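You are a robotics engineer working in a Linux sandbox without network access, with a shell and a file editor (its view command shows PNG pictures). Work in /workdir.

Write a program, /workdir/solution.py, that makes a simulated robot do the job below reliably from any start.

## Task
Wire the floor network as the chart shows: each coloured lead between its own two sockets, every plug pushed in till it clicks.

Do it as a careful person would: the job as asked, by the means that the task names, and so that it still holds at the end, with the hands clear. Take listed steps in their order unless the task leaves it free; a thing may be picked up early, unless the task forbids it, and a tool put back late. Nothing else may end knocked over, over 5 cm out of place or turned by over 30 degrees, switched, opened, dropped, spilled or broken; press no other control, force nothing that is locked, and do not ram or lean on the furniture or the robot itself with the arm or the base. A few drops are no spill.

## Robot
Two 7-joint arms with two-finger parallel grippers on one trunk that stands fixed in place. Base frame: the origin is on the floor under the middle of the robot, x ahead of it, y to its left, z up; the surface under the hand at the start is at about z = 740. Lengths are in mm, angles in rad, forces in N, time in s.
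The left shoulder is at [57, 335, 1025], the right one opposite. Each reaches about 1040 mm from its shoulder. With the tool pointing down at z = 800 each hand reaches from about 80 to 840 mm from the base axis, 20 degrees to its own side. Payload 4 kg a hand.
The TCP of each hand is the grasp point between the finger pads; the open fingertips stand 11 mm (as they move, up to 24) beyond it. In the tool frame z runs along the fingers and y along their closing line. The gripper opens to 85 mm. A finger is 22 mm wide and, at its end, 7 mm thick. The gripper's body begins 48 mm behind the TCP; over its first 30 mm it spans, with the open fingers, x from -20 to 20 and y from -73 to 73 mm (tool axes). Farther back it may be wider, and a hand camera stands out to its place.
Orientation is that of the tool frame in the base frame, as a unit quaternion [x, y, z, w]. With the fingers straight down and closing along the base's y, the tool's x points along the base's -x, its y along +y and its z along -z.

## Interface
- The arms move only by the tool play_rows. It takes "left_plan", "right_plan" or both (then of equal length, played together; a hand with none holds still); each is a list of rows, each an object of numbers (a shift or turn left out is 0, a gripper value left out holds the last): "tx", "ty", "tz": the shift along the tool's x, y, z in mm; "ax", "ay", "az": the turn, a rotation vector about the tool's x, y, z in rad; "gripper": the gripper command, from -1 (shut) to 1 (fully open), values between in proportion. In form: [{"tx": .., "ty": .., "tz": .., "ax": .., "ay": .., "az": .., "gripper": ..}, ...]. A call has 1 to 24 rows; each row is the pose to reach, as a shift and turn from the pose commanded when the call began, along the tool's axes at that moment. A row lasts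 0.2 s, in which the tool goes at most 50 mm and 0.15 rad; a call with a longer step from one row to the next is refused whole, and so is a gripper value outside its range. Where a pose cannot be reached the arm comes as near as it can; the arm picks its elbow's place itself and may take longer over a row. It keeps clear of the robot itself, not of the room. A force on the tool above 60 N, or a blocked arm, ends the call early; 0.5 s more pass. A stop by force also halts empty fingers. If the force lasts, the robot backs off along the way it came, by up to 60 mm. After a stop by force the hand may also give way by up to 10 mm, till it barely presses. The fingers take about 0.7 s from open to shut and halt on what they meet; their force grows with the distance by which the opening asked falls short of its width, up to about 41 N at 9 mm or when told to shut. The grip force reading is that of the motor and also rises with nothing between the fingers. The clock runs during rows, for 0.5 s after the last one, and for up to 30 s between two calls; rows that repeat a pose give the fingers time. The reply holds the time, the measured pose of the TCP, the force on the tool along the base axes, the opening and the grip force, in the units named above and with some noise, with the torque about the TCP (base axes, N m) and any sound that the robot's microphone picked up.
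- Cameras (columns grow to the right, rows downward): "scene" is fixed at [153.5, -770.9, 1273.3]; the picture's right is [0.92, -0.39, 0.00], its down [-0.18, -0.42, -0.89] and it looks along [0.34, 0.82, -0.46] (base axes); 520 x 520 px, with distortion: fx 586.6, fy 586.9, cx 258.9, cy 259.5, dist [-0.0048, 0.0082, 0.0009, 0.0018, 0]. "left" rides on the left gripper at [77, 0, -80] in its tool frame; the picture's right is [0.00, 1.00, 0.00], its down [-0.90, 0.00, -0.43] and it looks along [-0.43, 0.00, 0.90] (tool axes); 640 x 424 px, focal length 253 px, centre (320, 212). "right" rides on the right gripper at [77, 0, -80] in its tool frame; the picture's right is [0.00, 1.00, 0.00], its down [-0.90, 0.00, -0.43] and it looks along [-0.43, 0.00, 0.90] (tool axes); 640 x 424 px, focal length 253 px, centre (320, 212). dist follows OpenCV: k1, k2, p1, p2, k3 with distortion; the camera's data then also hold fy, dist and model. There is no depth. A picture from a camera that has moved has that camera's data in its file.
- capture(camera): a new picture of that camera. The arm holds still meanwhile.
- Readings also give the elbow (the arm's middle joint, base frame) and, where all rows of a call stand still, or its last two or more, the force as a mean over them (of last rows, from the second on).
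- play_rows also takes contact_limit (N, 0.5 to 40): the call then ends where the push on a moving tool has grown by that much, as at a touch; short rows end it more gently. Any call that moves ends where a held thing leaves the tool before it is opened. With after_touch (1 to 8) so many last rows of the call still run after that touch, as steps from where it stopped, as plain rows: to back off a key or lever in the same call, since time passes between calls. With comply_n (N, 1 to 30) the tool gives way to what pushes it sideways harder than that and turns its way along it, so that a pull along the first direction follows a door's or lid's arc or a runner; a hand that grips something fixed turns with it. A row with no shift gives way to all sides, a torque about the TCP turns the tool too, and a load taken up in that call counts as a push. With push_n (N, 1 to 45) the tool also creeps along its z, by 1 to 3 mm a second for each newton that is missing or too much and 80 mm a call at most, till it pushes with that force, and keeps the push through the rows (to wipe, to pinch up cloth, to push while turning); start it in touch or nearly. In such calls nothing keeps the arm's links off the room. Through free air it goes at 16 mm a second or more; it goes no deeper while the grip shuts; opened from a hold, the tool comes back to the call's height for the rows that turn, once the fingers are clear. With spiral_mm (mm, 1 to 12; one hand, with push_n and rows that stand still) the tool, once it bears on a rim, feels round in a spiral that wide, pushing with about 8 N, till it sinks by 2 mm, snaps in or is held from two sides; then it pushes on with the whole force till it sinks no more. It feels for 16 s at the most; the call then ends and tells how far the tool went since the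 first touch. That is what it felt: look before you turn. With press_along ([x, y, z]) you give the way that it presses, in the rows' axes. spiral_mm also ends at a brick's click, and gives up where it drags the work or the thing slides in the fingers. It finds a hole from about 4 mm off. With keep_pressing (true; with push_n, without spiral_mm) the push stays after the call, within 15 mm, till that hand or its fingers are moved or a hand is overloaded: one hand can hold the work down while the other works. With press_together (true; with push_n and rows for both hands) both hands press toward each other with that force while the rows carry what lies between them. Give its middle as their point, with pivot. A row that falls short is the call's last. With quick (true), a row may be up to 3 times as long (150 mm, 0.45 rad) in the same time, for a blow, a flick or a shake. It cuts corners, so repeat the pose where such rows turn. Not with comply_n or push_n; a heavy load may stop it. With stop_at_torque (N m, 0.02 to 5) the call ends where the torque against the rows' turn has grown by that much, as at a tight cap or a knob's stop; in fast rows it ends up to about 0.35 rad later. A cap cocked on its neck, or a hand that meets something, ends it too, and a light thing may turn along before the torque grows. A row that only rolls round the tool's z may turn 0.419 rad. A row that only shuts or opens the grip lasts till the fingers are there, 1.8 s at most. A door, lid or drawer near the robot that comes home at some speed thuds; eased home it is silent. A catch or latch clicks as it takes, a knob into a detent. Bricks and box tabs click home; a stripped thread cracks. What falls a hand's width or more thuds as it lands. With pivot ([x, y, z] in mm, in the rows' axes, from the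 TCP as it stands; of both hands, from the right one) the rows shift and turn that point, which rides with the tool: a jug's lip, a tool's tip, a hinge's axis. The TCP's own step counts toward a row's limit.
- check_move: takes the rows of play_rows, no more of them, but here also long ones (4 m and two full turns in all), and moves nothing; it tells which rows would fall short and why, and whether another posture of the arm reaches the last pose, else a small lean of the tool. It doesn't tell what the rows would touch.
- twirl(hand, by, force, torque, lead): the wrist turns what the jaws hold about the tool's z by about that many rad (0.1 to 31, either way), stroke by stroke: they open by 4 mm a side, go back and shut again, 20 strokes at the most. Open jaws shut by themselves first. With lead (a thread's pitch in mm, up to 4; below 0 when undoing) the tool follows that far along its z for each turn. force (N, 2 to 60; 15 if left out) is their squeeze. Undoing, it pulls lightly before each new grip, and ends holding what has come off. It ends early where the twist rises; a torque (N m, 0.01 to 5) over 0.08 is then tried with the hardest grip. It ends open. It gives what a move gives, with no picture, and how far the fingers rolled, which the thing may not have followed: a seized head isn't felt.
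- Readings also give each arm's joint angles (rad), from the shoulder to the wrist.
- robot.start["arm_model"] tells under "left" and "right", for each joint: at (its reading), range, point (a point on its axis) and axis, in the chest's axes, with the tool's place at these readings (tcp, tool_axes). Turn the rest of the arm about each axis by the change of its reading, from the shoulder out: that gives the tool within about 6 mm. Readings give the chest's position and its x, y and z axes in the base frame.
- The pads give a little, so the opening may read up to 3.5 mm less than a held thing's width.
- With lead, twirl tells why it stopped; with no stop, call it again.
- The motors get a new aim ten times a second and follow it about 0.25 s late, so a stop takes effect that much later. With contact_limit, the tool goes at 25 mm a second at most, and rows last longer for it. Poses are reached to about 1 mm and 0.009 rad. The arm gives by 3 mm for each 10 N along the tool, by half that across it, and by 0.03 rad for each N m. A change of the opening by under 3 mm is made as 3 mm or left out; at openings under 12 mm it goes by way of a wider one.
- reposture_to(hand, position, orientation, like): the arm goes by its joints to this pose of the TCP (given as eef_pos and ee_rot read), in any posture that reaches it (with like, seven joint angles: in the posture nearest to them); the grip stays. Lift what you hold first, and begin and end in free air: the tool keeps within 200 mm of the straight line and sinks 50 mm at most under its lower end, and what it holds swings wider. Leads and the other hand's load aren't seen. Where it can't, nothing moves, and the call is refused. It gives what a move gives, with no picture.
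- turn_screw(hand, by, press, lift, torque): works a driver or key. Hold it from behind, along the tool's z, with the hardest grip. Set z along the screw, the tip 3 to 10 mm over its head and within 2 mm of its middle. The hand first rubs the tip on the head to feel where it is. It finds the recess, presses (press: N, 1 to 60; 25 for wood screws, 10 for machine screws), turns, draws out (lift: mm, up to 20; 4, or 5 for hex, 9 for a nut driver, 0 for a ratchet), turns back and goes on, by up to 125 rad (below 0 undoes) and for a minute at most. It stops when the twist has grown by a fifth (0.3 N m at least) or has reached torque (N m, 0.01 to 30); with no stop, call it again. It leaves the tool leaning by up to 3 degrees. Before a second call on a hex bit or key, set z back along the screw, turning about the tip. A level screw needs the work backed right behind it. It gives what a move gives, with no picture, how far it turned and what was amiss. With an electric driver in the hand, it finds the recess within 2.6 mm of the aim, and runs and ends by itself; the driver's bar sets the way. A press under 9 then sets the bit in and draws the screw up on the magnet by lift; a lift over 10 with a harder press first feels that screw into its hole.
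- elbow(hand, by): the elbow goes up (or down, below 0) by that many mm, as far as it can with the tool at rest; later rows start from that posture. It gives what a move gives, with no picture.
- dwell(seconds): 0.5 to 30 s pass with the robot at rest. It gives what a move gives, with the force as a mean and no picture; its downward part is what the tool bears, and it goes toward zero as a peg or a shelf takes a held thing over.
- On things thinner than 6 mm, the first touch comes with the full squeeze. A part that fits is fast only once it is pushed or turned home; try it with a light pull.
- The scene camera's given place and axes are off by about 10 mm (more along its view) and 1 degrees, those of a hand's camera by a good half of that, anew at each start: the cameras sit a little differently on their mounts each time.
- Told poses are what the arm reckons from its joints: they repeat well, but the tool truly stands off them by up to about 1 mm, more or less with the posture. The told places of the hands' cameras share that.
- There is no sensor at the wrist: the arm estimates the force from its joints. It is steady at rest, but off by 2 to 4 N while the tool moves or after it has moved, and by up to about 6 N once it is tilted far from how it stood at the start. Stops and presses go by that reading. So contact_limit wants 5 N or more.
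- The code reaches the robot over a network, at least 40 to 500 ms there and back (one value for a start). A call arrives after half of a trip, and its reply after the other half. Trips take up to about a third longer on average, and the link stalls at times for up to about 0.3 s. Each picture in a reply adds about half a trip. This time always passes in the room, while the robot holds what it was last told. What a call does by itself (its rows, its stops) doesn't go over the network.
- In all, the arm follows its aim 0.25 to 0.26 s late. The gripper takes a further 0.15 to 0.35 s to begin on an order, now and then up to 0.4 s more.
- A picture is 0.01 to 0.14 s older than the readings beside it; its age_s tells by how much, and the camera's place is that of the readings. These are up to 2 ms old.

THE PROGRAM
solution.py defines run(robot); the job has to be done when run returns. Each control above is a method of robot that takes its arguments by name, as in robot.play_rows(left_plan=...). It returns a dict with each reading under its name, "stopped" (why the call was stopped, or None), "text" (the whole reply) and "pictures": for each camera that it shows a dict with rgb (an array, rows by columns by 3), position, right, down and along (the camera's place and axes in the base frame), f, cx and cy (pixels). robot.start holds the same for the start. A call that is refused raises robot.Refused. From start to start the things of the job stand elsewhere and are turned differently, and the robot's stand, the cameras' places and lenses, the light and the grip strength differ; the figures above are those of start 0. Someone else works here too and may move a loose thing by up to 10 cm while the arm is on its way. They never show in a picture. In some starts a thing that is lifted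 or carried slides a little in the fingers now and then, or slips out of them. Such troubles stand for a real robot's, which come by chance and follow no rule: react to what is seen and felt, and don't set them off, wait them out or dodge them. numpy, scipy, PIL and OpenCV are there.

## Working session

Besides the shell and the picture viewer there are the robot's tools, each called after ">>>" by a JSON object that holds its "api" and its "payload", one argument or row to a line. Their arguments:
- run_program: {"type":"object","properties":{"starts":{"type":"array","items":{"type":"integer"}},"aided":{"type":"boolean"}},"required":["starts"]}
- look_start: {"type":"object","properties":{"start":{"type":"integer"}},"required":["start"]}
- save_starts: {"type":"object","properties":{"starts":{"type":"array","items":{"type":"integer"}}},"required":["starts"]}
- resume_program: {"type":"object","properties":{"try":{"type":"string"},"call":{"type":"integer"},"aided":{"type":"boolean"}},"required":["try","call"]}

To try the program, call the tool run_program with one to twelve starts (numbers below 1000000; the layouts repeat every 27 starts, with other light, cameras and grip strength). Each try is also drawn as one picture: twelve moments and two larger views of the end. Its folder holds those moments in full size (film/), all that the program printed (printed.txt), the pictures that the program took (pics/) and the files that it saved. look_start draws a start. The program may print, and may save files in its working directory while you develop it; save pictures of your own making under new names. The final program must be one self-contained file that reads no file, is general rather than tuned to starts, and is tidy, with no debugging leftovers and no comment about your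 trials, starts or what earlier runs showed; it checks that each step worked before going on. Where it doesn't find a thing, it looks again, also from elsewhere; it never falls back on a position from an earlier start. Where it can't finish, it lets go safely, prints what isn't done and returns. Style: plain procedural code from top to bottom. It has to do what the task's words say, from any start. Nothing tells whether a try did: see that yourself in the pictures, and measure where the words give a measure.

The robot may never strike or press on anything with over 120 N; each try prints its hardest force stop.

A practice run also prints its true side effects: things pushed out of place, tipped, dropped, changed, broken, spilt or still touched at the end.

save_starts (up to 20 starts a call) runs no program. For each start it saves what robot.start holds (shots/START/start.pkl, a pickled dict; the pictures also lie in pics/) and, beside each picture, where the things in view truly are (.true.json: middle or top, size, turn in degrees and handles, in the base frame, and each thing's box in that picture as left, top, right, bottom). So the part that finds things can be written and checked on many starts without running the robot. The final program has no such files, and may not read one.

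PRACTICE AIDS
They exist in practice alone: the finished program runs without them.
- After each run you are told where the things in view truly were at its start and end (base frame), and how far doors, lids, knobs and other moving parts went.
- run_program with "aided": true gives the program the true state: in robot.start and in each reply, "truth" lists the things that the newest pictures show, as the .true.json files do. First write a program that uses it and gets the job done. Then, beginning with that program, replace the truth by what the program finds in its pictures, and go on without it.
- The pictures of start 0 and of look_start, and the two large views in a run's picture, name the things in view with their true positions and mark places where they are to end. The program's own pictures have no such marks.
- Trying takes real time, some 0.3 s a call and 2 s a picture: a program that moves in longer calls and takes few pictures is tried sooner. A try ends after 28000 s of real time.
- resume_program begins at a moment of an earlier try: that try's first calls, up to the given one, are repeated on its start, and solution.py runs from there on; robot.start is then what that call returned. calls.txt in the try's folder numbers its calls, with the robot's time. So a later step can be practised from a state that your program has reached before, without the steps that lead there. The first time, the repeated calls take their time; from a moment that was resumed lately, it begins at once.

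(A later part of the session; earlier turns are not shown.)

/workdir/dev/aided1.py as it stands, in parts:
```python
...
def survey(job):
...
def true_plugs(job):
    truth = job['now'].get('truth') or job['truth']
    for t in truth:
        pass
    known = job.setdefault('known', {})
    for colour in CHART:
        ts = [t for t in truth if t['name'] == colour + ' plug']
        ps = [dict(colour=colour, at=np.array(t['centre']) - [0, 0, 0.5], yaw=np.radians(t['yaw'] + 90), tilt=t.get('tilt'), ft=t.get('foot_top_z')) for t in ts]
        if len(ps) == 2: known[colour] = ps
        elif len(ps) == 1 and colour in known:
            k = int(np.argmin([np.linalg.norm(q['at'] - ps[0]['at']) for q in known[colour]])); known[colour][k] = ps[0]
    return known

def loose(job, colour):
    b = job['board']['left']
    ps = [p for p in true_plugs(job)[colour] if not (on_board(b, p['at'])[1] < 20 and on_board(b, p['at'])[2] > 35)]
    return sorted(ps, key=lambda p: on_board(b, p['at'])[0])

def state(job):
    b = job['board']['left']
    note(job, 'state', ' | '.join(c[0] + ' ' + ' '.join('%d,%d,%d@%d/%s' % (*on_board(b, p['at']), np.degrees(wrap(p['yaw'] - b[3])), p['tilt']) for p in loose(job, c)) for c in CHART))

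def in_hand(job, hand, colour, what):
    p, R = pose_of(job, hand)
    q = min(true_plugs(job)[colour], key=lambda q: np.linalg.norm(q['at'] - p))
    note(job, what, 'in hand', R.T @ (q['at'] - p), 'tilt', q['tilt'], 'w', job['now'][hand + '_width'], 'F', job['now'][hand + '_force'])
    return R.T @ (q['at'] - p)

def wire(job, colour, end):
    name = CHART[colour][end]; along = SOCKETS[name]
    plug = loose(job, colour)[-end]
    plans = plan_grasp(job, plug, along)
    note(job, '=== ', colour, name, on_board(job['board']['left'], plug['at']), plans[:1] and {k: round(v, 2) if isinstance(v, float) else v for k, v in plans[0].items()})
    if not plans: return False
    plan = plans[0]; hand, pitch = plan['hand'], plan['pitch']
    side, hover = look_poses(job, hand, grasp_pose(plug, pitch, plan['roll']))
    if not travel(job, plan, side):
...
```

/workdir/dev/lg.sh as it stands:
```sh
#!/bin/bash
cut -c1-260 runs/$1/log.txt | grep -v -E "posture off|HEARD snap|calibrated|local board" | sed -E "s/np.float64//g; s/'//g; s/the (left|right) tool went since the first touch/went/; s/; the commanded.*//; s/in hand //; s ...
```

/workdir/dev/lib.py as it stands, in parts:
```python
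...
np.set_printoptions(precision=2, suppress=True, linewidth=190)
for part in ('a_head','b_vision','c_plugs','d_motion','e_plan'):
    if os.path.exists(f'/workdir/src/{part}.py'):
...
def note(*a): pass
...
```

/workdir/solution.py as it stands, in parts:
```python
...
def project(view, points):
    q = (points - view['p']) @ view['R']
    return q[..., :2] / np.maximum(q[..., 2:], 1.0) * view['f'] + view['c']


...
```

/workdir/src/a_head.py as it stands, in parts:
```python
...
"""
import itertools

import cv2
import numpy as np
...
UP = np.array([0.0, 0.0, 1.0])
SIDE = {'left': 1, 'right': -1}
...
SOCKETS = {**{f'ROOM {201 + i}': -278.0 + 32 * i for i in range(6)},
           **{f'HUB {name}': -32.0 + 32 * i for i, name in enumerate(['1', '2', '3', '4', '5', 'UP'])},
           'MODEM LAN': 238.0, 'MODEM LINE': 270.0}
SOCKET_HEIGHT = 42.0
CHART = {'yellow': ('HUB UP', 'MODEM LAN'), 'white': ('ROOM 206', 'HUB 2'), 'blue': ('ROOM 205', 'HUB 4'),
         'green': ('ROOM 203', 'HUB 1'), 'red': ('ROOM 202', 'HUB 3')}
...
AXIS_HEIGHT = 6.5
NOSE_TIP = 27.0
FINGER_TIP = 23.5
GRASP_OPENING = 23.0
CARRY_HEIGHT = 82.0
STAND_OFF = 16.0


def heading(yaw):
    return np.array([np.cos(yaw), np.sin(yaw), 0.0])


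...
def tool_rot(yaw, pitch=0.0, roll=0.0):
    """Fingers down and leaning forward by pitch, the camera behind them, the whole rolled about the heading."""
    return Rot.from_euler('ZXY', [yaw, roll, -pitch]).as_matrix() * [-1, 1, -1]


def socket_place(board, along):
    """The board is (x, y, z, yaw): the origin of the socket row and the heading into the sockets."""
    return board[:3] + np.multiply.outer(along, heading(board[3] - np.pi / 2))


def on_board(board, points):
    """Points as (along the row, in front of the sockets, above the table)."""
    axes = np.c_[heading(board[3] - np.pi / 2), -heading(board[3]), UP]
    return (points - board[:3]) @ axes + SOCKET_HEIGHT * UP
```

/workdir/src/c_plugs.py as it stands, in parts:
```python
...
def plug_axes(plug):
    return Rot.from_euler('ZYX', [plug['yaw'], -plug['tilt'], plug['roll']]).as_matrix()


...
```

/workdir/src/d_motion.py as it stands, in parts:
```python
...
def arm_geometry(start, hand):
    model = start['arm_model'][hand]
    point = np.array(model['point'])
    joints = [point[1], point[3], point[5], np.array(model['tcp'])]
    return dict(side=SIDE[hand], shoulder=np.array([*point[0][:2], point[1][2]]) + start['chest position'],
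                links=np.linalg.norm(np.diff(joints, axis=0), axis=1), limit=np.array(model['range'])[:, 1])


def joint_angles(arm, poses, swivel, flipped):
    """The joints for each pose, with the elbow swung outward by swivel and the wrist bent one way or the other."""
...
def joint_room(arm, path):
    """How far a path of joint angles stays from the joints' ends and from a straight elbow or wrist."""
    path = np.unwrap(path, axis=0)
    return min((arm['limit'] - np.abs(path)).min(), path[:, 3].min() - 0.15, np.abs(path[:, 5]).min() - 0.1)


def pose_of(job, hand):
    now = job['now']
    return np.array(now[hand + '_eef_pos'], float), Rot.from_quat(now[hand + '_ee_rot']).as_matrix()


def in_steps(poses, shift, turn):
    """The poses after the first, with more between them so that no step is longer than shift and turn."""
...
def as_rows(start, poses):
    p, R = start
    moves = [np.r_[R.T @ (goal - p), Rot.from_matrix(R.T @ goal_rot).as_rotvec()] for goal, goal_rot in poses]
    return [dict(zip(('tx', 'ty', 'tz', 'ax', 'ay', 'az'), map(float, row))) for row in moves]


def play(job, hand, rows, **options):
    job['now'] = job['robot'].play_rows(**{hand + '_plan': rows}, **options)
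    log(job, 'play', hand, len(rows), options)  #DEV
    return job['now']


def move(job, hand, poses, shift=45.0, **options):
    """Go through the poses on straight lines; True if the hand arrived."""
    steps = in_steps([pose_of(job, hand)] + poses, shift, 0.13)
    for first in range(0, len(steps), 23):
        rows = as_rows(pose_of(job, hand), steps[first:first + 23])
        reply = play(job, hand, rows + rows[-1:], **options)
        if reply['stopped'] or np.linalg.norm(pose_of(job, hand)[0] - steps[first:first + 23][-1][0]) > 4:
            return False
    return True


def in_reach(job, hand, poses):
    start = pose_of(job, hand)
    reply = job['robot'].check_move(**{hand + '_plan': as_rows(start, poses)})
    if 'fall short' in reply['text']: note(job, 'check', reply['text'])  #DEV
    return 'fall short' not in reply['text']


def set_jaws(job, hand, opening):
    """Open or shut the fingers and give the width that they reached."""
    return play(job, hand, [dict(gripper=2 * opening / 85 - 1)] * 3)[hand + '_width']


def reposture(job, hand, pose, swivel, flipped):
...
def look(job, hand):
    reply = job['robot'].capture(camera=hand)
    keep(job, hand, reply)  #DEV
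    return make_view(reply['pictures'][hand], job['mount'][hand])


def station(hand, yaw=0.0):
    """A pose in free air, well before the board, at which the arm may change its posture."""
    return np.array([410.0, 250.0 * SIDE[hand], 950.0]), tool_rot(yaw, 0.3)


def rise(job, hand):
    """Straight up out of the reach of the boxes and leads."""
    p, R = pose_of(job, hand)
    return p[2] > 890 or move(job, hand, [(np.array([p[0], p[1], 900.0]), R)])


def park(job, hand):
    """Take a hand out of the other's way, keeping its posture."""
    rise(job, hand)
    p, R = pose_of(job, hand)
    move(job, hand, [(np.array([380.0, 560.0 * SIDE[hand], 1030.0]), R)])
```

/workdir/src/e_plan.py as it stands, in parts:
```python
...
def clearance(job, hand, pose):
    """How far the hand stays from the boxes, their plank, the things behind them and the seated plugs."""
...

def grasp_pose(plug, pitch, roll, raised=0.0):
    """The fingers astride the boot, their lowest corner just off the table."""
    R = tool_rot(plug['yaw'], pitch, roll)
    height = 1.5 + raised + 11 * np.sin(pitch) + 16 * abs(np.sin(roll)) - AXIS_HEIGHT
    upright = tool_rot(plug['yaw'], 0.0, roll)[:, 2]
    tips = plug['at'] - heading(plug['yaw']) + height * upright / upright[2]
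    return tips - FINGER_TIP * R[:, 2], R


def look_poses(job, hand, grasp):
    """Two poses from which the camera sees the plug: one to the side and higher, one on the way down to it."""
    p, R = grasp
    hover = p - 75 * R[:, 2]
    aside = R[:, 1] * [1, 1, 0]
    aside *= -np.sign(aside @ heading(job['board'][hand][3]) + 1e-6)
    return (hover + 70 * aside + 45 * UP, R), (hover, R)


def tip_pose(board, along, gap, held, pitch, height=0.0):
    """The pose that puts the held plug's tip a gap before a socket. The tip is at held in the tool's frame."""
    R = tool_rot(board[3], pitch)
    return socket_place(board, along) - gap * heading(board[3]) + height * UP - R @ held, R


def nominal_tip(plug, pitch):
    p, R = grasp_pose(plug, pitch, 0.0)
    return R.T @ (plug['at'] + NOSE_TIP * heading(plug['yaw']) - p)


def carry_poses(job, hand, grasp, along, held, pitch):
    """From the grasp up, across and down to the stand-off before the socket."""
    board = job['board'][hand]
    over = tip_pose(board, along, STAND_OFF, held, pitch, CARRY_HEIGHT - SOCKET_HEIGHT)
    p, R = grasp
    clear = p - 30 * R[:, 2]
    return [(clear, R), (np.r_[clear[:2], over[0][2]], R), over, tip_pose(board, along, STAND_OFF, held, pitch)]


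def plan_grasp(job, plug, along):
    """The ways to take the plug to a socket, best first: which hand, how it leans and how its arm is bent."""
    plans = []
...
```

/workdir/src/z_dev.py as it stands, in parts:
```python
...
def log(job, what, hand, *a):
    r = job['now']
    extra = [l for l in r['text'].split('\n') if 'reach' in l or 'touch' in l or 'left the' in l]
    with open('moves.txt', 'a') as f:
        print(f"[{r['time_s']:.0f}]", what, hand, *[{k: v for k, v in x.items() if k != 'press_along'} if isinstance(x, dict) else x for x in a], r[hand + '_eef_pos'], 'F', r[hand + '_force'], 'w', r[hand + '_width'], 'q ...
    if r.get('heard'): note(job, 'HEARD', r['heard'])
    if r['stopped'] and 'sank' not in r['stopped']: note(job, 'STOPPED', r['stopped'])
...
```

```bash
cd /workdir && python - <<'E'
import re
s=open('src/d_motion.py').read()
old=s[s.index("def move(job"):s.index("def in_reach")]
new='''def move(job, hand, poses, shift=45.0, **options):
    """Go through the poses on straight lines; True if the hand arrived."""
    steps = in_steps([pose_of(job, hand)] + poses, shift, 0.13)
    for first in range(0, len(steps), 23):
        part = steps[first:first + 23]
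        rows = as_rows(pose_of(job, hand), part)
        if play(job, hand, rows + rows[-1:], **options)['stopped']:
            return False
        lag = np.linalg.norm(pose_of(job, hand)[0] - part[-1][0])
        if 2.5 < lag < 30:
            rows = as_rows(pose_of(job, hand), in_steps([pose_of(job, hand), part[-1]], shift, 0.13)[:23])
            play(job, hand, rows + rows[-1:], **options)
        if np.linalg.norm(pose_of(job, hand)[0] - part[-1][0]) > 4:
            return False
    return True


'''
s=s.replace(old,new)
old=s[s.index("def park(job"):]
new='''def park(job, hand):
    """Take a hand out of the other's way, keeping its posture."""
    rise(job, hand)
    p, R = pose_of(job, hand)
    move(job, hand, [(np.array([430.0, 590.0 * SIDE[hand], 990.0]), R)])
'''
s=s.replace(old,new)
open('src/d_motion.py','w').write(s)

s=open('src/e_plan.py').read()
head=s[:s.index("def grasp_pose")]
open('src/e_plan.py','w').write(head+'''def grasp_pose(plug, pitch, roll, raised=0.0):
    """The fingers astride the boot, their lowest corner just above its underside."""
    lean = pitch + plug['tilt']
    R = tool_rot(plug['yaw'], lean, roll)
    height = 1.5 + raised + 11 * abs(np.sin(lean)) + 16 * abs(np.sin(roll)) - AXIS_HEIGHT
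    upright = tool_rot(plug['yaw'], 0.0, roll)[:, 2]
    tips = plug['at'] - heading(plug['yaw']) + height * upright / upright[2]
    return tips - FINGER_TIP * R[:, 2], R


def held_tip(plug, pose):
    """The plug's tip in the tool's frame, once the fingers have shut on it in this pose."""
    p, R = pose
    return R.T @ (plug['at'] + NOSE_TIP * plug_axes(plug)[:, 0] - p) * [1, 0, 1]


def look_poses(job, hand, grasp):
    """Three poses from which the camera sees the plug: from the side, from above, and on the way down to it."""
    p, R = grasp
    hover = p - 75 * R[:, 2]
    aside = R[:, 1] * [1, 1, 0]
    aside *= -np.sign(aside @ heading(job['board'][hand][3]) + 1e-6)
    ahead = np.cross(R[:, 1], UP)
    return [(hover + 70 * aside + 45 * UP, R), (hover + 65 * ahead + 45 * UP, R), (hover, R)]


def board_place(board, along, before, height):
    return socket_place(board, along) - before * heading(board[3]) + (height - SOCKET_HEIGHT) * UP


def holding(grip, tip, yaw):
    """The pose that puts the held plug level, with its tip at a place and with this heading."""
    R = tool_rot(yaw, grip['pitch'])
    return tip - R @ grip['held'], R


def lift_poses(grasp, grip, height):
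    """From the grasp back along the fingers, then up till the plug's tip is at this z."""
    p, R = grasp
    clear = p - 30 * R[:, 2]
    return [(clear, R), (np.r_[clear[:2], max(clear[2], height - (R @ grip['held'])[2])], R)]


def to_socket(job, name):
    """A route gives, for a grasp and its grip, the poses through which the plug is carried."""
    def route(grasp, grip):
        board = job['board'][grip['hand']]
        over, before = (board_place(board, SOCKETS[name], STAND_OFF, h) for h in (CARRY_HEIGHT, SOCKET_HEIGHT))
        return lift_poses(grasp, grip, over[2]) + [holding(grip, tip, board[3]) for tip in (over, before)]
    return route


def to_table(job, stops, turn):
    """The route over these stops (along, before) on the table, ending just above the last, turned against the board."""
    def route(grasp, grip):
        board = job['board'][grip['hand']]
        tips = [board_place(board, *stop, 60.0) for stop in stops] + [board_place(board, *stops[-1], 22.0)]
        return lift_poses(grasp, grip, tips[0][2]) + [holding(grip, tip, board[3] + turn) for tip in tips]
    return route


def is_flipped(job, hand):
    return job['now'][hand + '_joint angles'][5] < 0


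def postures(job, hand, poses):
    """The ways to bend an arm that take it through the poses, each with a cost."""
    poses = in_steps([station(hand), *poses], 80.0, 0.3)
    crossing = max(0.0, *(-SIDE[hand] * p[1] for p, _ in poses))
    ways = []
    for flipped, swivel in itertools.product((False, True), np.arange(-0.1, 1.2, 0.2)):
        room = joint_room(job['arm'][hand], joint_angles(job['arm'][hand], poses, swivel, flipped))
        cost = (4 * max(0.0, 0.4 - room) + 0.3 * abs(swivel - 0.5) + crossing / 400
                + 0.25 * (hand != job['hand']) + 0.15 * (flipped != is_flipped(job, hand)))
        if room > 0.05:
            ways.append(dict(hand=hand, swivel=swivel, flipped=flipped, cost=cost))
    return ways


def plan_grasp(job, plug, route):
    """The ways to take the plug along a route, best first: which hand, how it leans and how its arm is bent."""
    plans = []
    for hand, pitch in itertools.product(SIDE, (0.2, 0.35, 0.5, 0.65)):
        rolls = [roll for roll in (0.0, 0.2, -0.2, 0.35, -0.35, 0.5, -0.5)
                 if clearance(job, hand, grasp_pose(plug, pitch, roll)) > 3]
        if rolls:
            grasp = grasp_pose(plug, pitch, rolls[0])
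            carry = route(grasp, dict(hand=hand, pitch=pitch, held=held_tip(plug, grasp)))
            beyond = (carry[-1][0] + 35 * np.cross(carry[-1][1][:, 1], UP), carry[-1][1])
            for way in postures(job, hand, [*look_poses(job, hand, grasp), grasp, *carry, beyond]):
                cost = way['cost'] + 2 * abs(pitch - 0.35) + 2 * abs(rolls[0])
                plans.append({**way, 'pitch': pitch, 'roll': rolls[0], 'cost': cost})
    return sorted(plans, key=lambda plan: plan['cost'])


def travel(job, way, pose):
    """Bring a hand to a pose with its arm bent the given way, and with the other hand out of its way."""
    hand, swivel, flipped = way['hand'], way['swivel'], way['flipped']
    wanted = joint_angles(job['arm'][hand], [pose], swivel, flipped)[0]
    if job['hand'] != hand:
        park(job, job['hand'])
        job['hand'] = hand
    for direct in (True, False):
        rise(job, hand)
        if direct and (is_flipped(job, hand) != flipped or not in_reach(job, hand, [pose])):
            continue
        if not direct:
            move(job, hand, [(station(hand)[0], pose_of(job, hand)[1])])
            if not reposture(job, hand, station(hand), swivel, flipped):
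                return False
        if move(job, hand, [pose]):
            off = np.abs(wanted - job['now'][hand + '_joint angles']).max()
            note(job, 'posture off', round(off, 2))  #DEV
            if off < 0.35 or (off < 1.2 and reposture(job, hand, pose, swivel, flipped)):
                return True
    return False
''')
open('src/f_push.py','w').write('''

# ---------------------------------------------------------------- pushing a plug home

def tip_offset(job, grip, name):
    """Where the held plug's tip is: beside, before and above the middle of the socket's mouth."""
    p, R = pose_of(job, grip['hand'])
    return on_board(job['board'][grip['hand']], p + R @ grip['held']) - [SOCKETS[name], 0, SOCKET_HEIGHT]


def at_socket(job, grip, name, gap, aim=(0.0, 0.0)):
    """The pose that puts the held plug's tip a gap before the socket's mouth, beside and above its middle by aim."""
    board = job['board'][grip['hand']]
    return holding(grip, board_place(board, SOCKETS[name] + aim[0], gap, SOCKET_HEIGHT + aim[1]), board[3])


def advance(job, hand, distance, **options):
    """Move toward the sockets, or back, a millimetre or more a row."""
    p, R = pose_of(job, hand)
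    goal = (p + distance * heading(job['board'][hand][3]), R)
    rows = as_rows((p, R), in_steps([(p, R), goal], max(1.0, abs(distance) / 20), 0.13))
    return play(job, hand, rows + rows[-1:] * 2, **options)


def ease_off(job, hand, resting):
    """Draw back until the hand no longer presses; resting is the force that it read in free air."""
    push = (resting - job['now'][hand + '_force']) @ heading(job['board'][hand][3])
    if push > 8:
        advance(job, hand, -push / ARM_STIFFNESS)


def enter(job, grip, name, spiral):
    """Bring the plug's nose into the mouth, feeling for it if it meets the rim. Gives the aim that fits, or None."""
    hand = grip['hand']
    move(job, hand, [at_socket(job, grip, name, 3.5)], shift=6)
    advance(job, hand, 9.0, contact_limit=6)
    note(job, 'entered', tip_offset(job, grip, name), 'F', job['now'][hand + '_force'])  #DEV
    if tip_offset(job, grip, name)[1] < -3.5:
        return np.zeros(2)
    inward = pose_of(job, hand)[1].T @ heading(job['board'][hand][3])
    play(job, hand, [{}] * 4, push_n=8, spiral_mm=spiral, press_along=inward.tolist())
    offset = tip_offset(job, grip, name)
    note(job, 'spiral', offset, 'F', job['now'][hand + '_force'])  #DEV
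    if offset[1] > -3.5:
        return None
    move(job, hand, [at_socket(job, grip, name, max(offset[1], -6.0), offset[::2])], shift=2)
    return offset[::2]


def push_home(job, grip, name, spiral):
    """Push the held plug straight into its socket; True once it has clicked."""
    hand, resting = grip['hand'], np.array(job['now'][grip['hand'] + '_force'])
    job['heard'].clear()
    aim = enter(job, grip, name, spiral)
    if aim is None:
        return False
    for attempt in range(3):
        advance(job, hand, 20 + tip_offset(job, grip, name)[1], contact_limit=35)
        note(job, 'pushed', tip_offset(job, grip, name), 'F', job['now'][hand + '_force'])  #DEV
        if 'snap' not in job['heard']:
            advance(job, hand, 4.0, contact_limit=15)
            note(job, 'pushed more', tip_offset(job, grip, name), 'F', job['now'][hand + '_force'])  #DEV
        ease_off(job, hand, resting)
        note(job, 'eased', tip_offset(job, grip, name), 'F', job['now'][hand + '_force'])  #DEV
        gap = tip_offset(job, grip, name)[1]
        if 'snap' in job['heard'] or gap > -7 or attempt == 2:
            break
        set_jaws(job, hand, 20.0)
        move(job, hand, [at_socket(job, grip, name, gap, aim)], shift=2)
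        set_jaws(job, hand, 0.0)
    return 'snap' in job['heard'] and 'pop' not in job['heard']
''')
s=open('src/d_motion.py').read()
s=s.replace("""    log(job, 'play', hand, len(rows), options)  #DEV
""","""    job['heard'] += re.findall('[a-z]+', str(job['now'].get('heard') or ''))
    log(job, 'play', hand, len(rows), options)  #DEV
""")
open('src/d_motion.py','w').write(s)
s=open('src/a_head.py').read()
s=s.replace("import itertools\n","import itertools\nimport re\n").replace("STAND_OFF = 16.0\n","STAND_OFF = 16.0\nARM_STIFFNESS = 6.0\n")
open('src/a_head.py','w').write(s)

a=open('dev/aided1.py').read()
head=a[:a.index("def wire(job")].replace("tilt=t.get('tilt'), ft","tilt=np.radians(t['tilt'] - 90), roll=0.0, ft").replace("p['tilt']) for","round(np.degrees(p['tilt']))) for").replace("'tilt', q['tilt']","'tilt', round(np.degrees(q['tilt']))")
head=head.replace("    return R.T @ (q['at'] - p)\n","    return q\n")
open('dev/aided2.py','w').write(head+'''def overview(job, along):
    ways = []
    for hand in SIDE:
        board = job['board'][hand]
        pose = (board_place(board, along, 110, 270), tool_rot(board[3], -0.1))
        ways += [(way, pose) for way in postures(job, hand, [pose])]
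    for way, pose in sorted(ways, key=lambda w: w[0]['cost'])[:2]:
        if travel(job, way, pose):
            job['tag'] = ('overview', along); look(job, way['hand']); return
    note(job, 'NO OVERVIEW', along)

def take(job, colour, end, route):
    plug = loose(job, colour)[-end]
    plans = plan_grasp(job, plug, route)
    note(job, '=== ', colour, end, on_board(job['board']['left'], plug['at']), plans[:1] and {k: round(v, 2) if isinstance(v, float) else v for k, v in plans[0].items()})
    if not plans: return None
    plan = plans[0]; hand, pitch = plan['hand'], plan['pitch']
    side, ahead, hover = look_poses(job, hand, grasp_pose(plug, pitch, plan['roll']))
    if not travel(job, plan, side):
        note(job, 'travel failed'); return None
    if abs(job['now'][hand + '_width'] - GRASP_OPENING) > 3: set_jaws(job, hand, GRASP_OPENING)
    job['tag'] = ('side', colour, end, plan); look(job, hand)
    move(job, hand, [ahead])
    job['tag'] = ('ahead', colour, end, plan); look(job, hand)
    move(job, hand, [hover])
    job['tag'] = ('hover', colour, end, plan); look(job, hand)
    now = loose(job, colour)[-end]
    if np.linalg.norm(now['at'] - plug['at']) > 10:
        note(job, 'MOVED', now['at'] - plug['at']); return None
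    plug = now
    grasp = grasp_pose(plug, pitch, plan['roll'])
    grip = dict(hand=hand, pitch=pitch, held=held_tip(plug, grasp), plan=plan)
    carry = route(grasp, grip)
    if not in_reach(job, hand, [grasp] + carry):
        note(job, 'NOT IN REACH'); return None
    move(job, hand, [(grasp[0] - 20 * grasp[1][:, 2], grasp[1])])
    ok = move(job, hand, [grasp], shift=5, contact_limit=8)
    grip['held'] = held_tip(plug, pose_of(job, hand))
    width = set_jaws(job, hand, 0)
    q = in_hand(job, hand, colour, 'grasped %s' % ok)
    note(job, 'held err', held_tip(q, pose_of(job, hand)) - grip['held'])
    job['tag'] = ('grasped', colour, end, {**plan, **grip}); look(job, hand)
    if not 13 < width < 16:
        note(job, 'BAD WIDTH'); set_jaws(job, hand, GRASP_OPENING); move(job, hand, [hover]); return None
    return grip, route(pose_of(job, hand), grip)

def retreat(job, hand):
    set_jaws(job, hand, GRASP_OPENING)
    p, R = pose_of(job, hand)
    move(job, hand, [(p - 45 * R[:, 2], R)])

def draw_out(job):
    d = float(np.clip(on_board(job['board']['left'], loose(job, 'yellow')[-1]['at'])[1], 120, 220))
    taken = take(job, 'yellow', 1, to_table(job, [(700, d), (580, d)], -np.pi / 2))
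    if not taken: return False
    grip, carry = taken; hand = grip['hand']
    ok = move(job, hand, carry[:2], shift=25) and move(job, hand, carry[2:3], shift=20, contact_limit=10) and move(job, hand, carry[3:], shift=25)
    if ok:
        p, R = pose_of(job, hand)
        move(job, hand, [(p - 14 * UP, R)], shift=5, contact_limit=8)
    else: note(job, 'DRAW FAILED')
    retreat(job, hand)
    return ok

def wire(job, colour, end):
    name = CHART[colour][end]
    taken = take(job, colour, end, to_socket(job, name))
    if not taken: return False
    grip, carry = taken; hand = grip['hand']; board = job['board'][hand]
    if not move(job, hand, carry, shift=25):
        note(job, 'CARRY FAILED')
    job['tag'] = ('standoff', colour, end, {**grip['plan'], **grip}); view = look(job, hand)
    q = in_hand(job, hand, colour, 'standoff')
    if job['now'][hand + '_width'] < 10:
        note(job, 'LOST'); set_jaws(job, hand, GRASP_OPENING); return False
    true = held_tip(q, pose_of(job, hand))
    if np.linalg.norm(true - grip['held']) > 2.5:
        note(job, 'SLID', true - grip['held']); grip['held'] = true
    if not push_home(job, grip, name, 4):
        job['tag'] = ('nosnap', colour, end, grip['plan']); look(job, hand)
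        in_hand(job, hand, colour, 'NO SNAP')
    job['seated'].append(name)
    retreat(job, hand)
    p, R = pose_of(job, hand)
    move(job, hand, [(np.r_[p[:2] - 70 * heading(board[3])[:2], 980], tool_rot(board[3], 0.0))])
    job['tag'] = ('after', colour, end, grip['plan']); look(job, hand)
    state(job)
    return True

def run(robot):
    job = dict(robot=robot, now=robot.start, truth=robot.start['truth'], arm={hand: arm_geometry(robot.start, hand) for hand in SIDE}, mount={}, seated=[], heard=[])
    true_plugs(job)
    survey(job)
    overview(job, 300); overview(job, -230)
    state(job)
    for colour, end in [(c, 0) for c in ('white', 'blue', 'green', 'red')] + [(c, 1) for c in ('green', 'white', 'red', 'blue')]:
        if (colour, end) == ('green', 1): overview(job, 300)
        for attempt in range(3):
            if wire(job, colour, end): break
    for attempt in range(2):
        if draw_out(job): break
    overview(job, 330); state(job)
    for end in (0, 1):
        for attempt in range(3):
            if wire(job, 'yellow', end): break
    overview(job, 0)
    park(job, job['hand'])
    print('seated', len(job['seated']))
''')
open('dev/build.sh','w').write('''#!/bin/bash
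cd /workdir; cat src/[a-y]_*.py src/z_dev.py "$@" > solution.py; python -c "import ast;ast.parse(open('solution.py').read())"
''')
E
chmod +x dev/build.sh; sed -i "s/for part in ('a_head','b_vision','c_plugs','d_motion','e_plan'):/for part in sorted(os.path.basename(f)[:-3] for f in glob.glob('\/workdir\/src\/[a-y]_*.py')):/" dev/lib.py; dev/build.sh dev/aided2.py; cd dev; python - <<'E'
from lib import *
job=dict(board={'left':np.array([700,100,782,0.0])})
g=grasp_pose(dict(at=np.array([500,0,746.5]),yaw=0.0,tilt=0.0,roll=0),0.35,0)
print(g,[p for p,_ in look_poses(job,'left',g)], held_tip(dict(at=np.array([500,0,746.5]),yaw=0.0,tilt=0.0,roll=0),g))
E
python -m pyflakes /workdir/solution.py 2>/dev/null | head
```

```text
(array([490.94,   0.  , 767.35]), array([[-0.94, -0.  ,  0.34],
       [-0.  ,  1.  ,  0.  ],
       [-0.34,  0.  , -0.94]])) [array([465.22, -70.  , 882.8 ]), array([530.22,   0.  , 882.8 ]), array([465.22,   0.  , 837.8 ])] [-26.72   0.    31.95]
```

>>> {"api": "run_program", "payload": {
  "starts": [0,1,2,3,4,5,6,7,8,9,10,11],
  "aided": true
}}

```text
start 0: the program ran to its end; ended at 544 s after 361 calls; force stops 0; side effects: none; picture: runs/012_start0/film.png
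truly, at the start (base frame, mm): red lead middle [363.0, 169.0, 743.0]; red plug middle [346.0, 436.0, 747.0], turned 4.0 degrees; red plug middle [371.0, -98.0, 747.0], turned 179.0 degrees; green lead middle [402.0, -46.0, 743.0]; green plug middle [385.0, 222.0, 747.0], turned 2.0 degrees; green plug middle [405.0, -313.0, 747.0], turned 179.0 degrees; yellow lead middle [523.0, -58.0, 743.0]; yellow plug middle [529.0, 209.0, 747.0], turned -1.0 degrees; yellow plug middle [517.0, -326.0, 747.0], turned 179.0 degrees; blue lead middle [460.0, 66.0, 743.0]; blue plug middle [416.0, 330.0, 747.0], turned 9.0 degrees; blue plug middle [504.0, -198.0, 747.0], turned -171.0 degrees; white lead middle [498.0, 151.0, 743.0]; white plug middle [491.0, 419.0, 747.0], turned 1.0 degrees; white plug middle [505.0, -116.0, 747.0], turned -179.0 degrees; wiring chart middle [813.0, 288.0, 862.0], turned -86.0 degrees
truly, at the end (base frame, mm): red lead middle [443.0, 230.0, 759.0]; red plug middle [559.0, 375.0, 782.0], turned -85.0 degrees; red plug middle [574.0, 98.0, 781.0], turned -84.0 degrees; green lead middle [434.0, 242.0, 762.0]; green plug middle [561.0, 344.0, 782.0], turned -86.0 degrees; green plug middle [575.0, 163.0, 782.0], turned -85.0 degrees; yellow lead middle [447.0, 7.0, 750.0]; yellow plug middle [547.0, 175.0, 747.0], turned -62.0 degrees; yellow plug middle [594.0, -105.0, 781.0], turned -86.0 degrees; blue lead middle [444.0, 157.0, 759.0]; blue plug middle [566.0, 280.0, 782.0], turned -85.0 degrees; blue plug middle [582.0, 67.0, 782.0], turned -86.0 degrees; white lead middle [437.0, 176.0, 758.0]; white plug middle [569.0, 248.0, 782.0], turned -86.0 degrees; white plug middle [577.0, 131.0, 782.0], turned -85.0 degrees
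seated 9

start 1: the program ran to its end; ended at 535 s after 325 calls; force stops 0; side effects: none; picture: runs/012_start1/film.png
truly, at the start (base frame, mm): red lead middle [484.0, 307.0, 743.0]; red plug middle [491.0, 574.0, 747.0], turned -1.0 degrees; red plug middle [479.0, 40.0, 747.0], turned 179.0 degrees; green lead middle [525.0, 85.0, 743.0]; green plug middle [491.0, 350.0, 747.0], turned 7.0 degrees; green plug middle [558.0, -181.0, 747.0], turned -173.0 degrees; yellow lead middle [601.0, 19.0, 743.0]; yellow plug middle [545.0, 280.0, 747.0], turned 12.0 degrees; yellow plug middle [656.0, -243.0, 747.0], turned -168.0 degrees; blue lead middle [682.0, 324.0, 743.0]; blue plug middle [661.0, 591.0, 747.0], turned 5.0 degrees; blue plug middle [703.0, 58.0, 747.0], turned -175.0 degrees; white lead middle [648.0, 178.0, 743.0]; white plug middle [624.0, 445.0, 747.0], turned 5.0 degrees; white plug middle [671.0, -88.0, 747.0], turned -175.0 degrees
truly, at the end (base frame, mm): red lead middle [612.0, 256.0, 760.0]; red plug middle [680.0, 428.0, 782.0], turned -84.0 degrees; red plug middle [712.0, 152.0, 782.0], turned -83.0 degrees; green lead middle [590.0, 236.0, 761.0]; green plug middle [684.0, 395.0, 782.0], turned -82.0 degrees; green plug middle [700.0, 215.0, 781.0], turned -82.0 degrees; yellow lead middle [594.0, -4.0, 758.0]; yellow plug middle [724.0, 57.0, 782.0], turned -84.0 degrees; yellow plug middle [737.0, -51.0, 782.0], turned -83.0 degrees; blue lead middle [599.0, 170.0, 758.0]; blue plug middle [691.0, 332.0, 782.0], turned -83.0 degrees; blue plug middle [715.0, 120.0, 782.0], turned -83.0 degrees; white lead middle [627.0, 155.0, 768.0]; white plug middle [695.0, 300.0, 782.0], turned -82.0 degrees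; white plug middle [709.0, 184.0, 782.0], turned -81.0 degrees
seated 10

start 2: the program ran to its end; ended at 624 s after 362 calls; force stops 0; side effects: none; picture: runs/012_start2/film.png
truly, at the start (base frame, mm): red lead middle [500.0, 353.0, 744.0]; red plug middle [446.0, 613.0, 747.0], turned 6.0 degrees; red plug middle [607.0, 111.0, 747.0], turned -148.0 degrees; green lead middle [504.0, 164.0, 743.0]; green plug middle [436.0, 423.0, 747.0], turned 13.0 degrees; green plug middle [559.0, -97.0, 747.0], turned -176.0 degrees; yellow lead middle [514.0, 109.0, 744.0]; yellow plug middle [527.0, 375.0, 747.0], turned 1.0 degrees; yellow plug middle [518.0, -157.0, 747.0], turned -169.0 degrees; blue lead middle [592.0, 139.0, 743.0]; blue plug middle [556.0, 405.0, 747.0], turned 8.0 degrees; blue plug middle [628.0, -126.0, 747.0], turned -172.0 degrees; white lead middle [643.0, 194.0, 743.0]; white plug middle [621.0, 460.0, 747.0], turned 5.0 degrees; white plug middle [664.0, -73.0, 747.0], turned -175.0 degrees
truly, at the end (base frame, mm): red lead middle [564.0, 281.0, 766.0]; red plug middle [645.0, 463.0, 782.0], turned -78.0 degrees; red plug middle [692.0, 190.0, 782.0], turned -78.0 degrees; green lead middle [554.0, 281.0, 766.0]; green plug middle [650.0, 432.0, 782.0], turned -79.0 degrees; green plug middle [681.0, 254.0, 782.0], turned -80.0 degrees; yellow lead middle [580.0, 23.0, 759.0]; yellow plug middle [704.0, 96.0, 782.0], turned -82.0 degrees; yellow plug middle [728.0, -11.0, 782.0], turned -80.0 degrees; blue lead middle [581.0, 201.0, 763.0]; blue plug middle [661.0, 369.0, 782.0], turned -80.0 degrees; blue plug middle [698.0, 159.0, 782.0], turned -80.0 degrees; white lead middle [551.0, 246.0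, 760.0]; white plug middle [662.0, 336.0, 782.0], turned -78.0 degrees; white plug middle [687.0, 222.0, 782.0], turned -80.0 degrees
seated 10

start 3: the program ran to its end; ended at 651 s after 343 calls; force stops 0; side effects: none; picture: runs/012_start3/film.png
truly, at the start (base frame, mm): red lead middle [412.0, 95.0, 743.0]; red plug middle [483.0, 352.0, 747.0], turned -13.0 degrees; red plug middle [343.0, -164.0, 747.0], turned 165.0 degrees; green lead middle [402.0, -10.0, 743.0]; green plug middle [445.0, 255.0, 747.0], turned -6.0 degrees; green plug middle [357.0, -274.0, 747.0], turned 170.0 degrees; yellow lead middle [416.0, -117.0, 743.0]; yellow plug middle [499.0, 134.0, 747.0], turned -29.0 degrees; yellow plug middle [379.0, -381.0, 747.0], turned 175.0 degrees; blue lead middle [523.0, 86.0, 743.0]; blue plug middle [603.0, 341.0, 747.0], turned -17.0 degrees; blue plug middle [447.0, -171.0, 747.0], turned 163.0 degrees; white lead middle [522.0, -115.0, 743.0]; white plug middle [563.0, 150.0, 747.0], turned -10.0 degrees; white plug middle [483.0, -379.0, 747.0], turned 171.0 degrees
truly, at the end (base frame, mm): red lead middle [482.0, 145.0, 761.0]; red plug middle [624.0, 265.0, 782.0], turned -97.0 degrees; red plug middle [586.0, -9.0, 782.0], turned -98.0 degrees; green lead middle [473.0, 160.0, 761.0]; green plug middle [620.0, 233.0, 782.0], turned -98.0 degrees; green plug middle [595.0, 54.0, 782.0], turned -98.0 degrees; yellow lead middle [429.0, -132.0, 760.0]; yellow plug middle [569.0, -104.0, 782.0], turned -98.0 degrees; yellow plug middle [558.0, -212.0, 782.0], turned -98.0 degrees; blue lead middle [470.0, 82.0, 759.0]; blue plug middle [611.0, 170.0, 782.0], turned -99.0 degrees; blue plug middle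 [580.0, -41.0, 782.0], turned -98.0 degrees; white lead middle [462.0, 61.0, 759.0]; white plug middle [606.0, 138.0, 782.0], turned -97.0 degrees; white plug middle [586.0, 22.0, 782.0], turned -94.0 degrees
seated 10

start 4: the program ran to its end; ended at 573 s after 340 calls; force stops 0; side effects: none; picture: runs/012_start4/film.png
truly, at the start (base frame, mm): red lead middle [461.0, 251.0, 743.0]; red plug middle [481.0, 518.0, 747.0], turned -4.0 degrees; red plug middle [444.0, -16.0, 747.0], turned 179.0 degrees; green lead middle [556.0, -139.0, 743.0]; green plug middle [485.0, 118.0, 747.0], turned 9.0 degrees; green plug middle [651.0, -389.0, 747.0], turned -159.0 degrees; yellow lead middle [586.0, -59.0, 743.0]; yellow plug middle [556.0, 206.0, 747.0], turned 3.0 degrees; yellow plug middle [600.0, -323.0, 747.0], turned 170.0 degrees; blue lead middle [581.0, 138.0, 744.0]; blue plug middle [573.0, 405.0, 747.0], turned 0.0 degrees; blue plug middle [578.0, -129.0, 747.0], turned 174.0 degrees; white lead middle [678.0, -66.0, 743.0]; white plug middle [616.0, 194.0, 747.0], turned 13.0 degrees; white plug middle [740.0, -326.0, 747.0], turned -166.0 degrees; wiring chart middle [853.0, 234.0, 862.0], turned -82.0 degrees
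truly, at the end (base frame, mm): red lead middle [529.0, 148.0, 762.0]; red plug middle [631.0, 300.0, 782.0], turned -81.0 degrees; red plug middle [671.0, 26.0, 782.0], turned -83.0 degrees; green lead middle [541.0, 112.0, 762.0]; green plug middle [636.0, 268.0, 782.0], turned -81.0 degrees; green plug middle [662.0, 88.0, 782.0], turned -80.0 degrees; yellow lead middle [555.0, -143.0, 760.0]; yellow plug middle [681.0, -70.0, 782.0], turned -82.0 degrees; yellow plug middle [701.0, -177.0, 782.0], turned -81.0 degrees; blue lead middle [564.0, 46.0, 767.0]; blue plug middle [645.0, 205.0, 782.0], turned -82.0 degrees; blue plug middle [676.0, -6.0, 782.0], turned -81.0 degrees; white lead middle [547.0, 13.0, 751.0]; white plug middle [650.0, 173.0, 782.0], turned -81.0 degrees; white plug middle [673.0, -54.0, 747.0], turned -50.0 degrees
seated 10

start 5: the program ran to its end; ended at 650 s after 375 calls; force stops 0; side effects: none; picture: runs/012_start5/film.png
truly, at the start (base frame, mm): red lead middle [313.0, 116.0, 743.0]; red plug middle [283.0, 382.0, 747.0], turned 6.0 degrees; red plug middle [342.0, -150.0, 747.0], turned -174.0 degrees; green lead middle [373.0, -128.0, 743.0]; green plug middle [363.0, 139.0, 747.0], turned 2.0 degrees; green plug middle [383.0, -395.0, 747.0], turned -178.0 degrees; yellow lead middle [438.0, -50.0, 745.0]; yellow plug middle [378.0, 210.0, 747.0], turned 13.0 degrees; yellow plug middle [496.0, -310.0, 747.0], turned -165.0 degrees; blue lead middle [405.0, 84.0, 744.0]; blue plug middle [327.0, 340.0, 747.0], turned 16.0 degrees; blue plug middle [479.0, -173.0, 747.0], turned -164.0 degrees; white lead middle [547.0, 171.0, 743.0]; white plug middle [524.0, 437.0, 747.0], turned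 5.0 degrees; white plug middle [570.0, -96.0, 747.0], turned -175.0 degrees; separator leaflet middle [814.0, -182.0, 873.0], turned 97.0 degrees
truly, at the end (base frame, mm): red lead middle [429.0, 165.0, 758.0]; red plug middle [537.0, 317.0, 782.0], turned -83.0 degrees; red plug middle [568.0, 42.0, 782.0], turned -84.0 degrees; green lead middle [417.0, 178.0, 759.0]; green plug middle [540.0, 286.0, 782.0], turned -84.0 degrees; green plug middle [561.0, 106.0, 782.0], turned -83.0 degrees; yellow lead middle [447.0, -115.0, 760.0]; yellow plug middle [576.0, -54.0, 782.0], turned -84.0 degrees; yellow plug middle [592.0, -161.0, 782.0], turned -84.0 degrees; blue lead middle [461.0, 50.0, 757.0]; blue plug middle [542.0, 220.0, 781.0], turned -79.0 degrees; blue plug middle [572.0, 10.0, 782.0], turned -82.0 degrees; white lead middle [490.0, -10.0, 750.0]; white plug middle [552.0, 190.0, 782.0], turned -83.0 degrees; white plug middle [590.0, -244.0, 747.0], turned -143.0 degrees
seated 9

start 6: the program ran to its end; ended at 517 s after 277 calls; force stops 0; side effects: none; picture: runs/012_start6/film.png
truly, at the start (base frame, mm): red lead middle [408.0, 133.0, 743.0]; red plug middle [465.0, 394.0, 747.0], turned -12.0 degrees; red plug middle [361.0, -130.0, 747.0], turned 170.0 degrees; green lead middle [437.0, 41.0, 744.0]; green plug middle [415.0, 306.0, 747.0], turned 6.0 degrees; green plug middle [422.0, -224.0, 747.0], turned 169.0 degrees; yellow lead middle [419.0, 66.0, 744.0]; yellow plug middle [473.0, 328.0, 747.0], turned -9.0 degrees; yellow plug middle [375.0, -197.0, 747.0], turned 176.0 degrees; blue lead middle [579.0, 149.0, 743.0]; blue plug middle [585.0, 417.0, 747.0], turned -1.0 degrees; blue plug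 middle [574.0, -118.0, 747.0], turned 179.0 degrees; white lead middle [540.0, 6.0, 743.0]; white plug middle [535.0, 273.0, 747.0], turned 1.0 degrees; white plug middle [545.0, -262.0, 747.0], turned -179.0 degrees
truly, at the end (base frame, mm): red lead middle [492.0, 170.0, 762.0]; red plug middle [622.0, 305.0, 782.0], turned -92.0 degrees; red plug middle [612.0, 28.0, 782.0], turned -92.0 degrees; green lead middle [497.0, 144.0, 760.0]; green plug middle [620.0, 273.0, 782.0], turned -92.0 degrees; green plug middle [614.0, 92.0, 782.0], turned -92.0 degrees; yellow lead middle [533.0, 16.0, 769.0]; yellow plug middle [604.0, -68.0, 782.0], turned -92.0 degrees; yellow plug middle [610.0, -55.0, 749.0], turned -11.0 degrees; blue lead middle [483.0, 104.0, 758.0]; blue plug middle [618.0, 209.0, 782.0], turned -92.0 degrees; blue plug middle [611.0, -3.0, 782.0], turned -92.0 degrees; white lead middle [479.0, 111.0, 759.0]; white plug middle [617.0, 177.0, 782.0], turned -92.0 degrees; white plug middle [613.0, 60.0, 782.0], turned -92.0 degrees
seated 9

start 7: the program ran to its end; ended at 558 s after 327 calls; force stops 0; side effects: none; picture: runs/012_start7/film.png
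truly, at the start (base frame, mm): red lead middle [373.0, 337.0, 743.0]; red plug middle [361.0, 604.0, 747.0], turned 2.0 degrees; red plug middle [386.0, 70.0, 747.0], turned -178.0 degrees; green lead middle [412.0, 227.0, 744.0]; green plug middle [325.0, 473.0, 747.0], turned 34.0 degrees; green plug middle [442.0, -37.0, 747.0], turned -175.0 degrees; yellow lead middle [555.0, -15.0, 743.0]; yellow plug middle [552.0, 250.0, 747.0], turned 9.0 degrees; yellow plug middle [562.0, -282.0, 747.0], turned -174.0 degrees; blue lead middle [519.0, 286.0, 744.0]; blue plug middle [513.0, 554.0, 747.0], turned 2.0 degrees; blue plug middle [506.0, 20.0, 747.0], turned 169.0 degrees; white lead middle [541.0, 76.0, 744.0]; white plug middle [483.0, 336.0, 747.0], turned 12.0 degrees; white plug middle [597.0, -184.0, 747.0], turned -169.0 degrees; wiring chart middle [777.0, 443.0, 862.0], turned -70.0 degrees
truly, at the end (base frame, mm): red lead middle [447.0, 299.0, 761.0]; red plug middle [541.0, 457.0, 782.0], turned -78.0 degrees; red plug middle [599.0, 186.0, 782.0], turned -77.0 degrees; green lead middle [435.0, 310.0, 759.0]; green plug middle [547.0, 426.0, 782.0], turned -78.0 degrees; green plug middle [585.0, 249.0, 782.0], turned -78.0 degrees; yellow lead middle [483.0, 75.0, 751.0]; yellow plug middle [564.0, 250.0, 747.0], turned -57.0 degrees; yellow plug middle [642.0, -14.0, 782.0], turned -78.0 degrees; blue lead middle [485.0, 310.0, 751.0]; blue plug middle [526.0, 557.0, 747.0], turned -19.0 degrees; blue plug middle [606.0, 155.0, 782.0], turned -78.0 degrees; white lead middle [448.0, 237.0, 757.0]; white plug middle [567.0, 332.0, 782.0], turned -78.0 degrees; white plug middle [592.0, 217.0, 782.0], turned -77.0 degrees; wiring chart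 middle [777.0, 443.0, 862.0], turned -70.0 degrees
seated 8

start 8: the program ran to its end; ended at 506 s after 346 calls; force stops 0; side effects: none; picture: runs/012_start8/film.png
truly, at the start (base frame, mm): red lead middle [351.0, 182.0, 743.0]; red plug middle [341.0, 450.0, 747.0], turned 2.0 degrees; red plug middle [362.0, -85.0, 747.0], turned -178.0 degrees; green lead middle [395.0, 66.0, 743.0]; green plug middle [384.0, 333.0, 747.0], turned 3.0 degrees; green plug middle [407.0, -202.0, 747.0], turned -178.0 degrees; yellow lead middle [466.0, -27.0, 743.0]; yellow plug middle [428.0, 235.0, 747.0], turned -3.0 degrees; yellow plug middle [538.0, -283.0, 747.0], turned -164.0 degrees; blue lead middle [513.0, 209.0, 743.0]; blue plug middle [451.0, 469.0, 747.0], turned 13.0 degrees; blue plug middle [575.0, -51.0, 747.0], turned -167.0 degrees; white lead middle [491.0, 97.0, 743.0]; white plug middle [493.0, 364.0, 747.0], turned -5.0 degrees; white plug middle [515.0, -169.0, 747.0], turned -170.0 degrees; wiring chart middle [765.0, 325.0, 862.0], turned -85.0 degrees
truly, at the end (base frame, mm): red lead middle [448.0, 208.0, 767.0]; red plug middle [534.0, 390.0, 782.0], turned -79.0 degrees; red plug middle [578.0, 116.0, 782.0], turned -79.0 degrees; green lead middle [422.0, 244.0, 758.0]; green plug middle [539.0, 359.0, 782.0], turned -81.0 degrees; green plug middle [568.0, 180.0, 782.0], turned -80.0 degrees; yellow lead middle [463.0, -48.0, 758.0]; yellow plug middle [587.0, 21.0, 781.0], turned -81.0 degrees; yellow plug middle [610.0, -86.0, 782.0], turned -81.0 degrees; blue lead middle [490.0, 105.0, 751.0]; blue plug middle [549.0, 295.0, 782.0], turned -81.0 degrees; blue plug middle [605.0, -119.0, 747.0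], turned -141.0 degrees; white lead middle [506.0, 113.0, 769.0]; white plug middle [554.0, 263.0, 782.0], turned -79.0 degrees; white plug middle [573.0, 148.0, 782.0], turned -79.0 degrees
seated 9

start 9: the program ran to its end; ended at 664 s after 341 calls; force stops 0; side effects: none; picture: runs/012_start9/film.png
truly, at the start (base frame, mm): red lead middle [462.0, 269.0, 743.0]; red plug middle [440.0, 536.0, 747.0], turned 5.0 degrees; red plug middle [482.0, 3.0, 747.0], turned -175.0 degrees; green lead middle [451.0, 90.0, 743.0]; green plug middle [402.0, 352.0, 747.0], turned 11.0 degrees; green plug middle [500.0, -173.0, 747.0], turned -169.0 degrees; yellow lead middle [529.0, 31.0, 743.0]; yellow plug middle [486.0, 294.0, 747.0], turned 3.0 degrees; yellow plug middle [593.0, -229.0, 747.0], turned -166.0 degrees; blue lead middle [613.0, 311.0, 743.0]; blue plug middle [553.0, 571.0, 747.0], turned 13.0 degrees; blue plug middle [674.0, 50.0, 747.0], turned -167.0 degrees; white lead middle [614.0, 140.0, 743.0]; white plug middle [551.0, 399.0, 747.0], turned 19.0 degrees; white plug middle [648.0, -125.0, 747.0], turned -175.0 degrees; wiring chart middle [844.0, 434.0, 862.0], turned -80.0 degrees
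truly, at the end (base frame, mm): red lead middle [515.0, 302.0, 761.0]; red plug middle [604.0, 463.0, 782.0], turned -76.0 degrees; red plug middle [668.0, 193.0, 782.0], turned -77.0 degrees; green lead middle [501.0, 315.0, 761.0]; green plug middle [612.0, 432.0, 782.0], turned -77.0 degrees; green plug middle [653.0, 255.0, 782.0], turned -77.0 degrees; yellow lead middle [568.0, 24.0, 760.0]; yellow plug middle [690.0, 100.0, 782.0], turned -77.0 degrees; yellow plug middle [715.0, -6.0, 782.0], turned -77.0 degrees; blue lead middle [524.0, 231.0, 757.0]; blue plug middle [627.0, 369.0, 782.0], turned -77.0 degrees; blue plug middle [672.0, 161.0, 782.0], turned -77.0 degrees; white lead middle [522.0, 226.0, 759.0]; white plug middle [634.0, 338.0, 782.0], turned -76.0 degrees; white plug middle [661.0, 224.0, 782.0], turned -76.0 degrees
seated 10

start 10: the program ran to its end; ended at 591 s after 312 calls; force stops 0; side effects: none; picture: runs/012_start10/film.png
truly, at the start (base frame, mm): red lead middle [313.0, 272.0, 743.0]; red plug middle [271.0, 536.0, 747.0], turned 9.0 degrees; red plug middle [355.0, 8.0, 747.0], turned -171.0 degrees; green lead middle [465.0, 162.0, 744.0]; green plug middle [353.0, 405.0, 747.0], turned 24.0 degrees; green plug middle [587.0, -76.0, 747.0], turned -151.0 degrees; yellow lead middle [458.0, -67.0, 743.0]; yellow plug middle [423.0, 198.0, 747.0], turned 9.0 degrees; yellow plug middle [510.0, -328.0, 747.0], turned -162.0 degrees; blue lead middle [491.0, 213.0, 744.0]; blue plug middle [481.0, 480.0, 747.0], turned 1.0 degrees; blue plug middle [491.0, -54.0, 747.0], turned 177.0 degrees; white lead middle [541.0, 28.0, 743.0]; white plug middle [525.0, 294.0, 747.0], turned 5.0 degrees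; white plug middle [536.0, -239.0, 747.0], turned -180.0 degrees; wiring chart middle [764.0, 363.0, 862.0], turned -78.0 degrees
truly, at the end (base frame, mm): red lead middle [391.0, 259.0, 756.0]; red plug middle [283.0, 497.0, 747.0], turned 16.0 degrees; red plug middle [581.0, 118.0, 782.0], turned -82.0 degrees; green lead middle [424.0, 219.0, 752.0]; green plug middle [540.0, 359.0, 782.0], turned -80.0 degrees; green plug middle [563.0, 140.0, 747.0], turned -73.0 degrees; yellow lead middle [465.0, -44.0, 760.0]; yellow plug middle [591.0, 22.0, 782.0], turned -82.0 degrees; yellow plug middle [612.0, -85.0, 782.0], turned -82.0 degrees; blue lead middle [441.0, 163.0, 763.0]; blue plug middle [554.0, 296.0, 782.0], turned -81.0 degrees; blue plug middle [586.0, 86.0, 782.0], turned -81.0 degrees; white lead middle [438.0, 173.0, 758.0]; white plug middle [559.0, 265.0, 782.0], turned -82.0 degrees; white plug middle [577.0, 149.0, 782.0], turned -81.0 degrees; wiring chart middle [764.0, 363.0, 862.0], turned -78.0 degrees
seated 9

start 11: the program ran to its end; ended at 544 s after 346 calls; force stops 0; side effects: none; picture: runs/012_start11/film.png
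truly, at the start (base frame, mm): red lead middle [523.0, 262.0, 743.0]; red plug middle [484.0, 526.0, 747.0], turned 8.0 degrees; red plug middle [563.0, -3.0, 747.0], turned -171.0 degrees; green lead middle [455.0, 36.0, 743.0]; green plug middle [419.0, 301.0, 747.0], turned 8.0 degrees; green plug middle [491.0, -229.0, 747.0], turned -172.0 degrees; yellow lead middle [526.0, -49.0, 743.0]; yellow plug middle [473.0, 213.0, 747.0], turned 11.0 degrees; yellow plug middle [578.0, -311.0, 747.0], turned -169.0 degrees; blue lead middle [567.0, 165.0, 743.0]; blue plug middle [526.0, 429.0, 747.0], turned 5.0 degrees; blue plug middle [626.0, -96.0, 747.0], turned -163.0 degrees; white lead middle [608.0, 22.0, 743.0]; white plug middle [604.0, 290.0, 747.0], turned 1.0 degrees; white plug middle [611.0, -246.0, 747.0], turned -179.0 degrees
truly, at the end (base frame, mm): red lead middle [520.0, 164.0, 764.0]; red plug middle [638.0, 304.0, 782.0], turned -87.0 degrees; red plug middle [652.0, 28.0, 782.0], turned -87.0 degrees; green lead middle [510.0, 171.0, 759.0]; green plug middle [639.0, 272.0, 782.0], turned -87.0 degrees; green plug middle [649.0, 92.0, 782.0], turned -87.0 degrees; yellow lead middle [522.0, -121.0, 759.0]; yellow plug middle [657.0, -68.0, 782.0], turned -88.0 degrees; yellow plug middle [662.0, -177.0, 782.0], turned -87.0 degrees; blue lead middle [517.0, 90.0, 760.0]; blue plug middle [643.0, 208.0, 782.0], turned -87.0 degrees; blue plug middle [653.0, -4.0, 782.0], turned -87.0 degrees; white lead middle [511.0, 107.0, 759.0]; white plug middle [644.0, 177.0, 782.0], turned -88.0 degrees; white plug middle [650.0, 60.0, 782.0], turned -87.0 degrees
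seated 10
```

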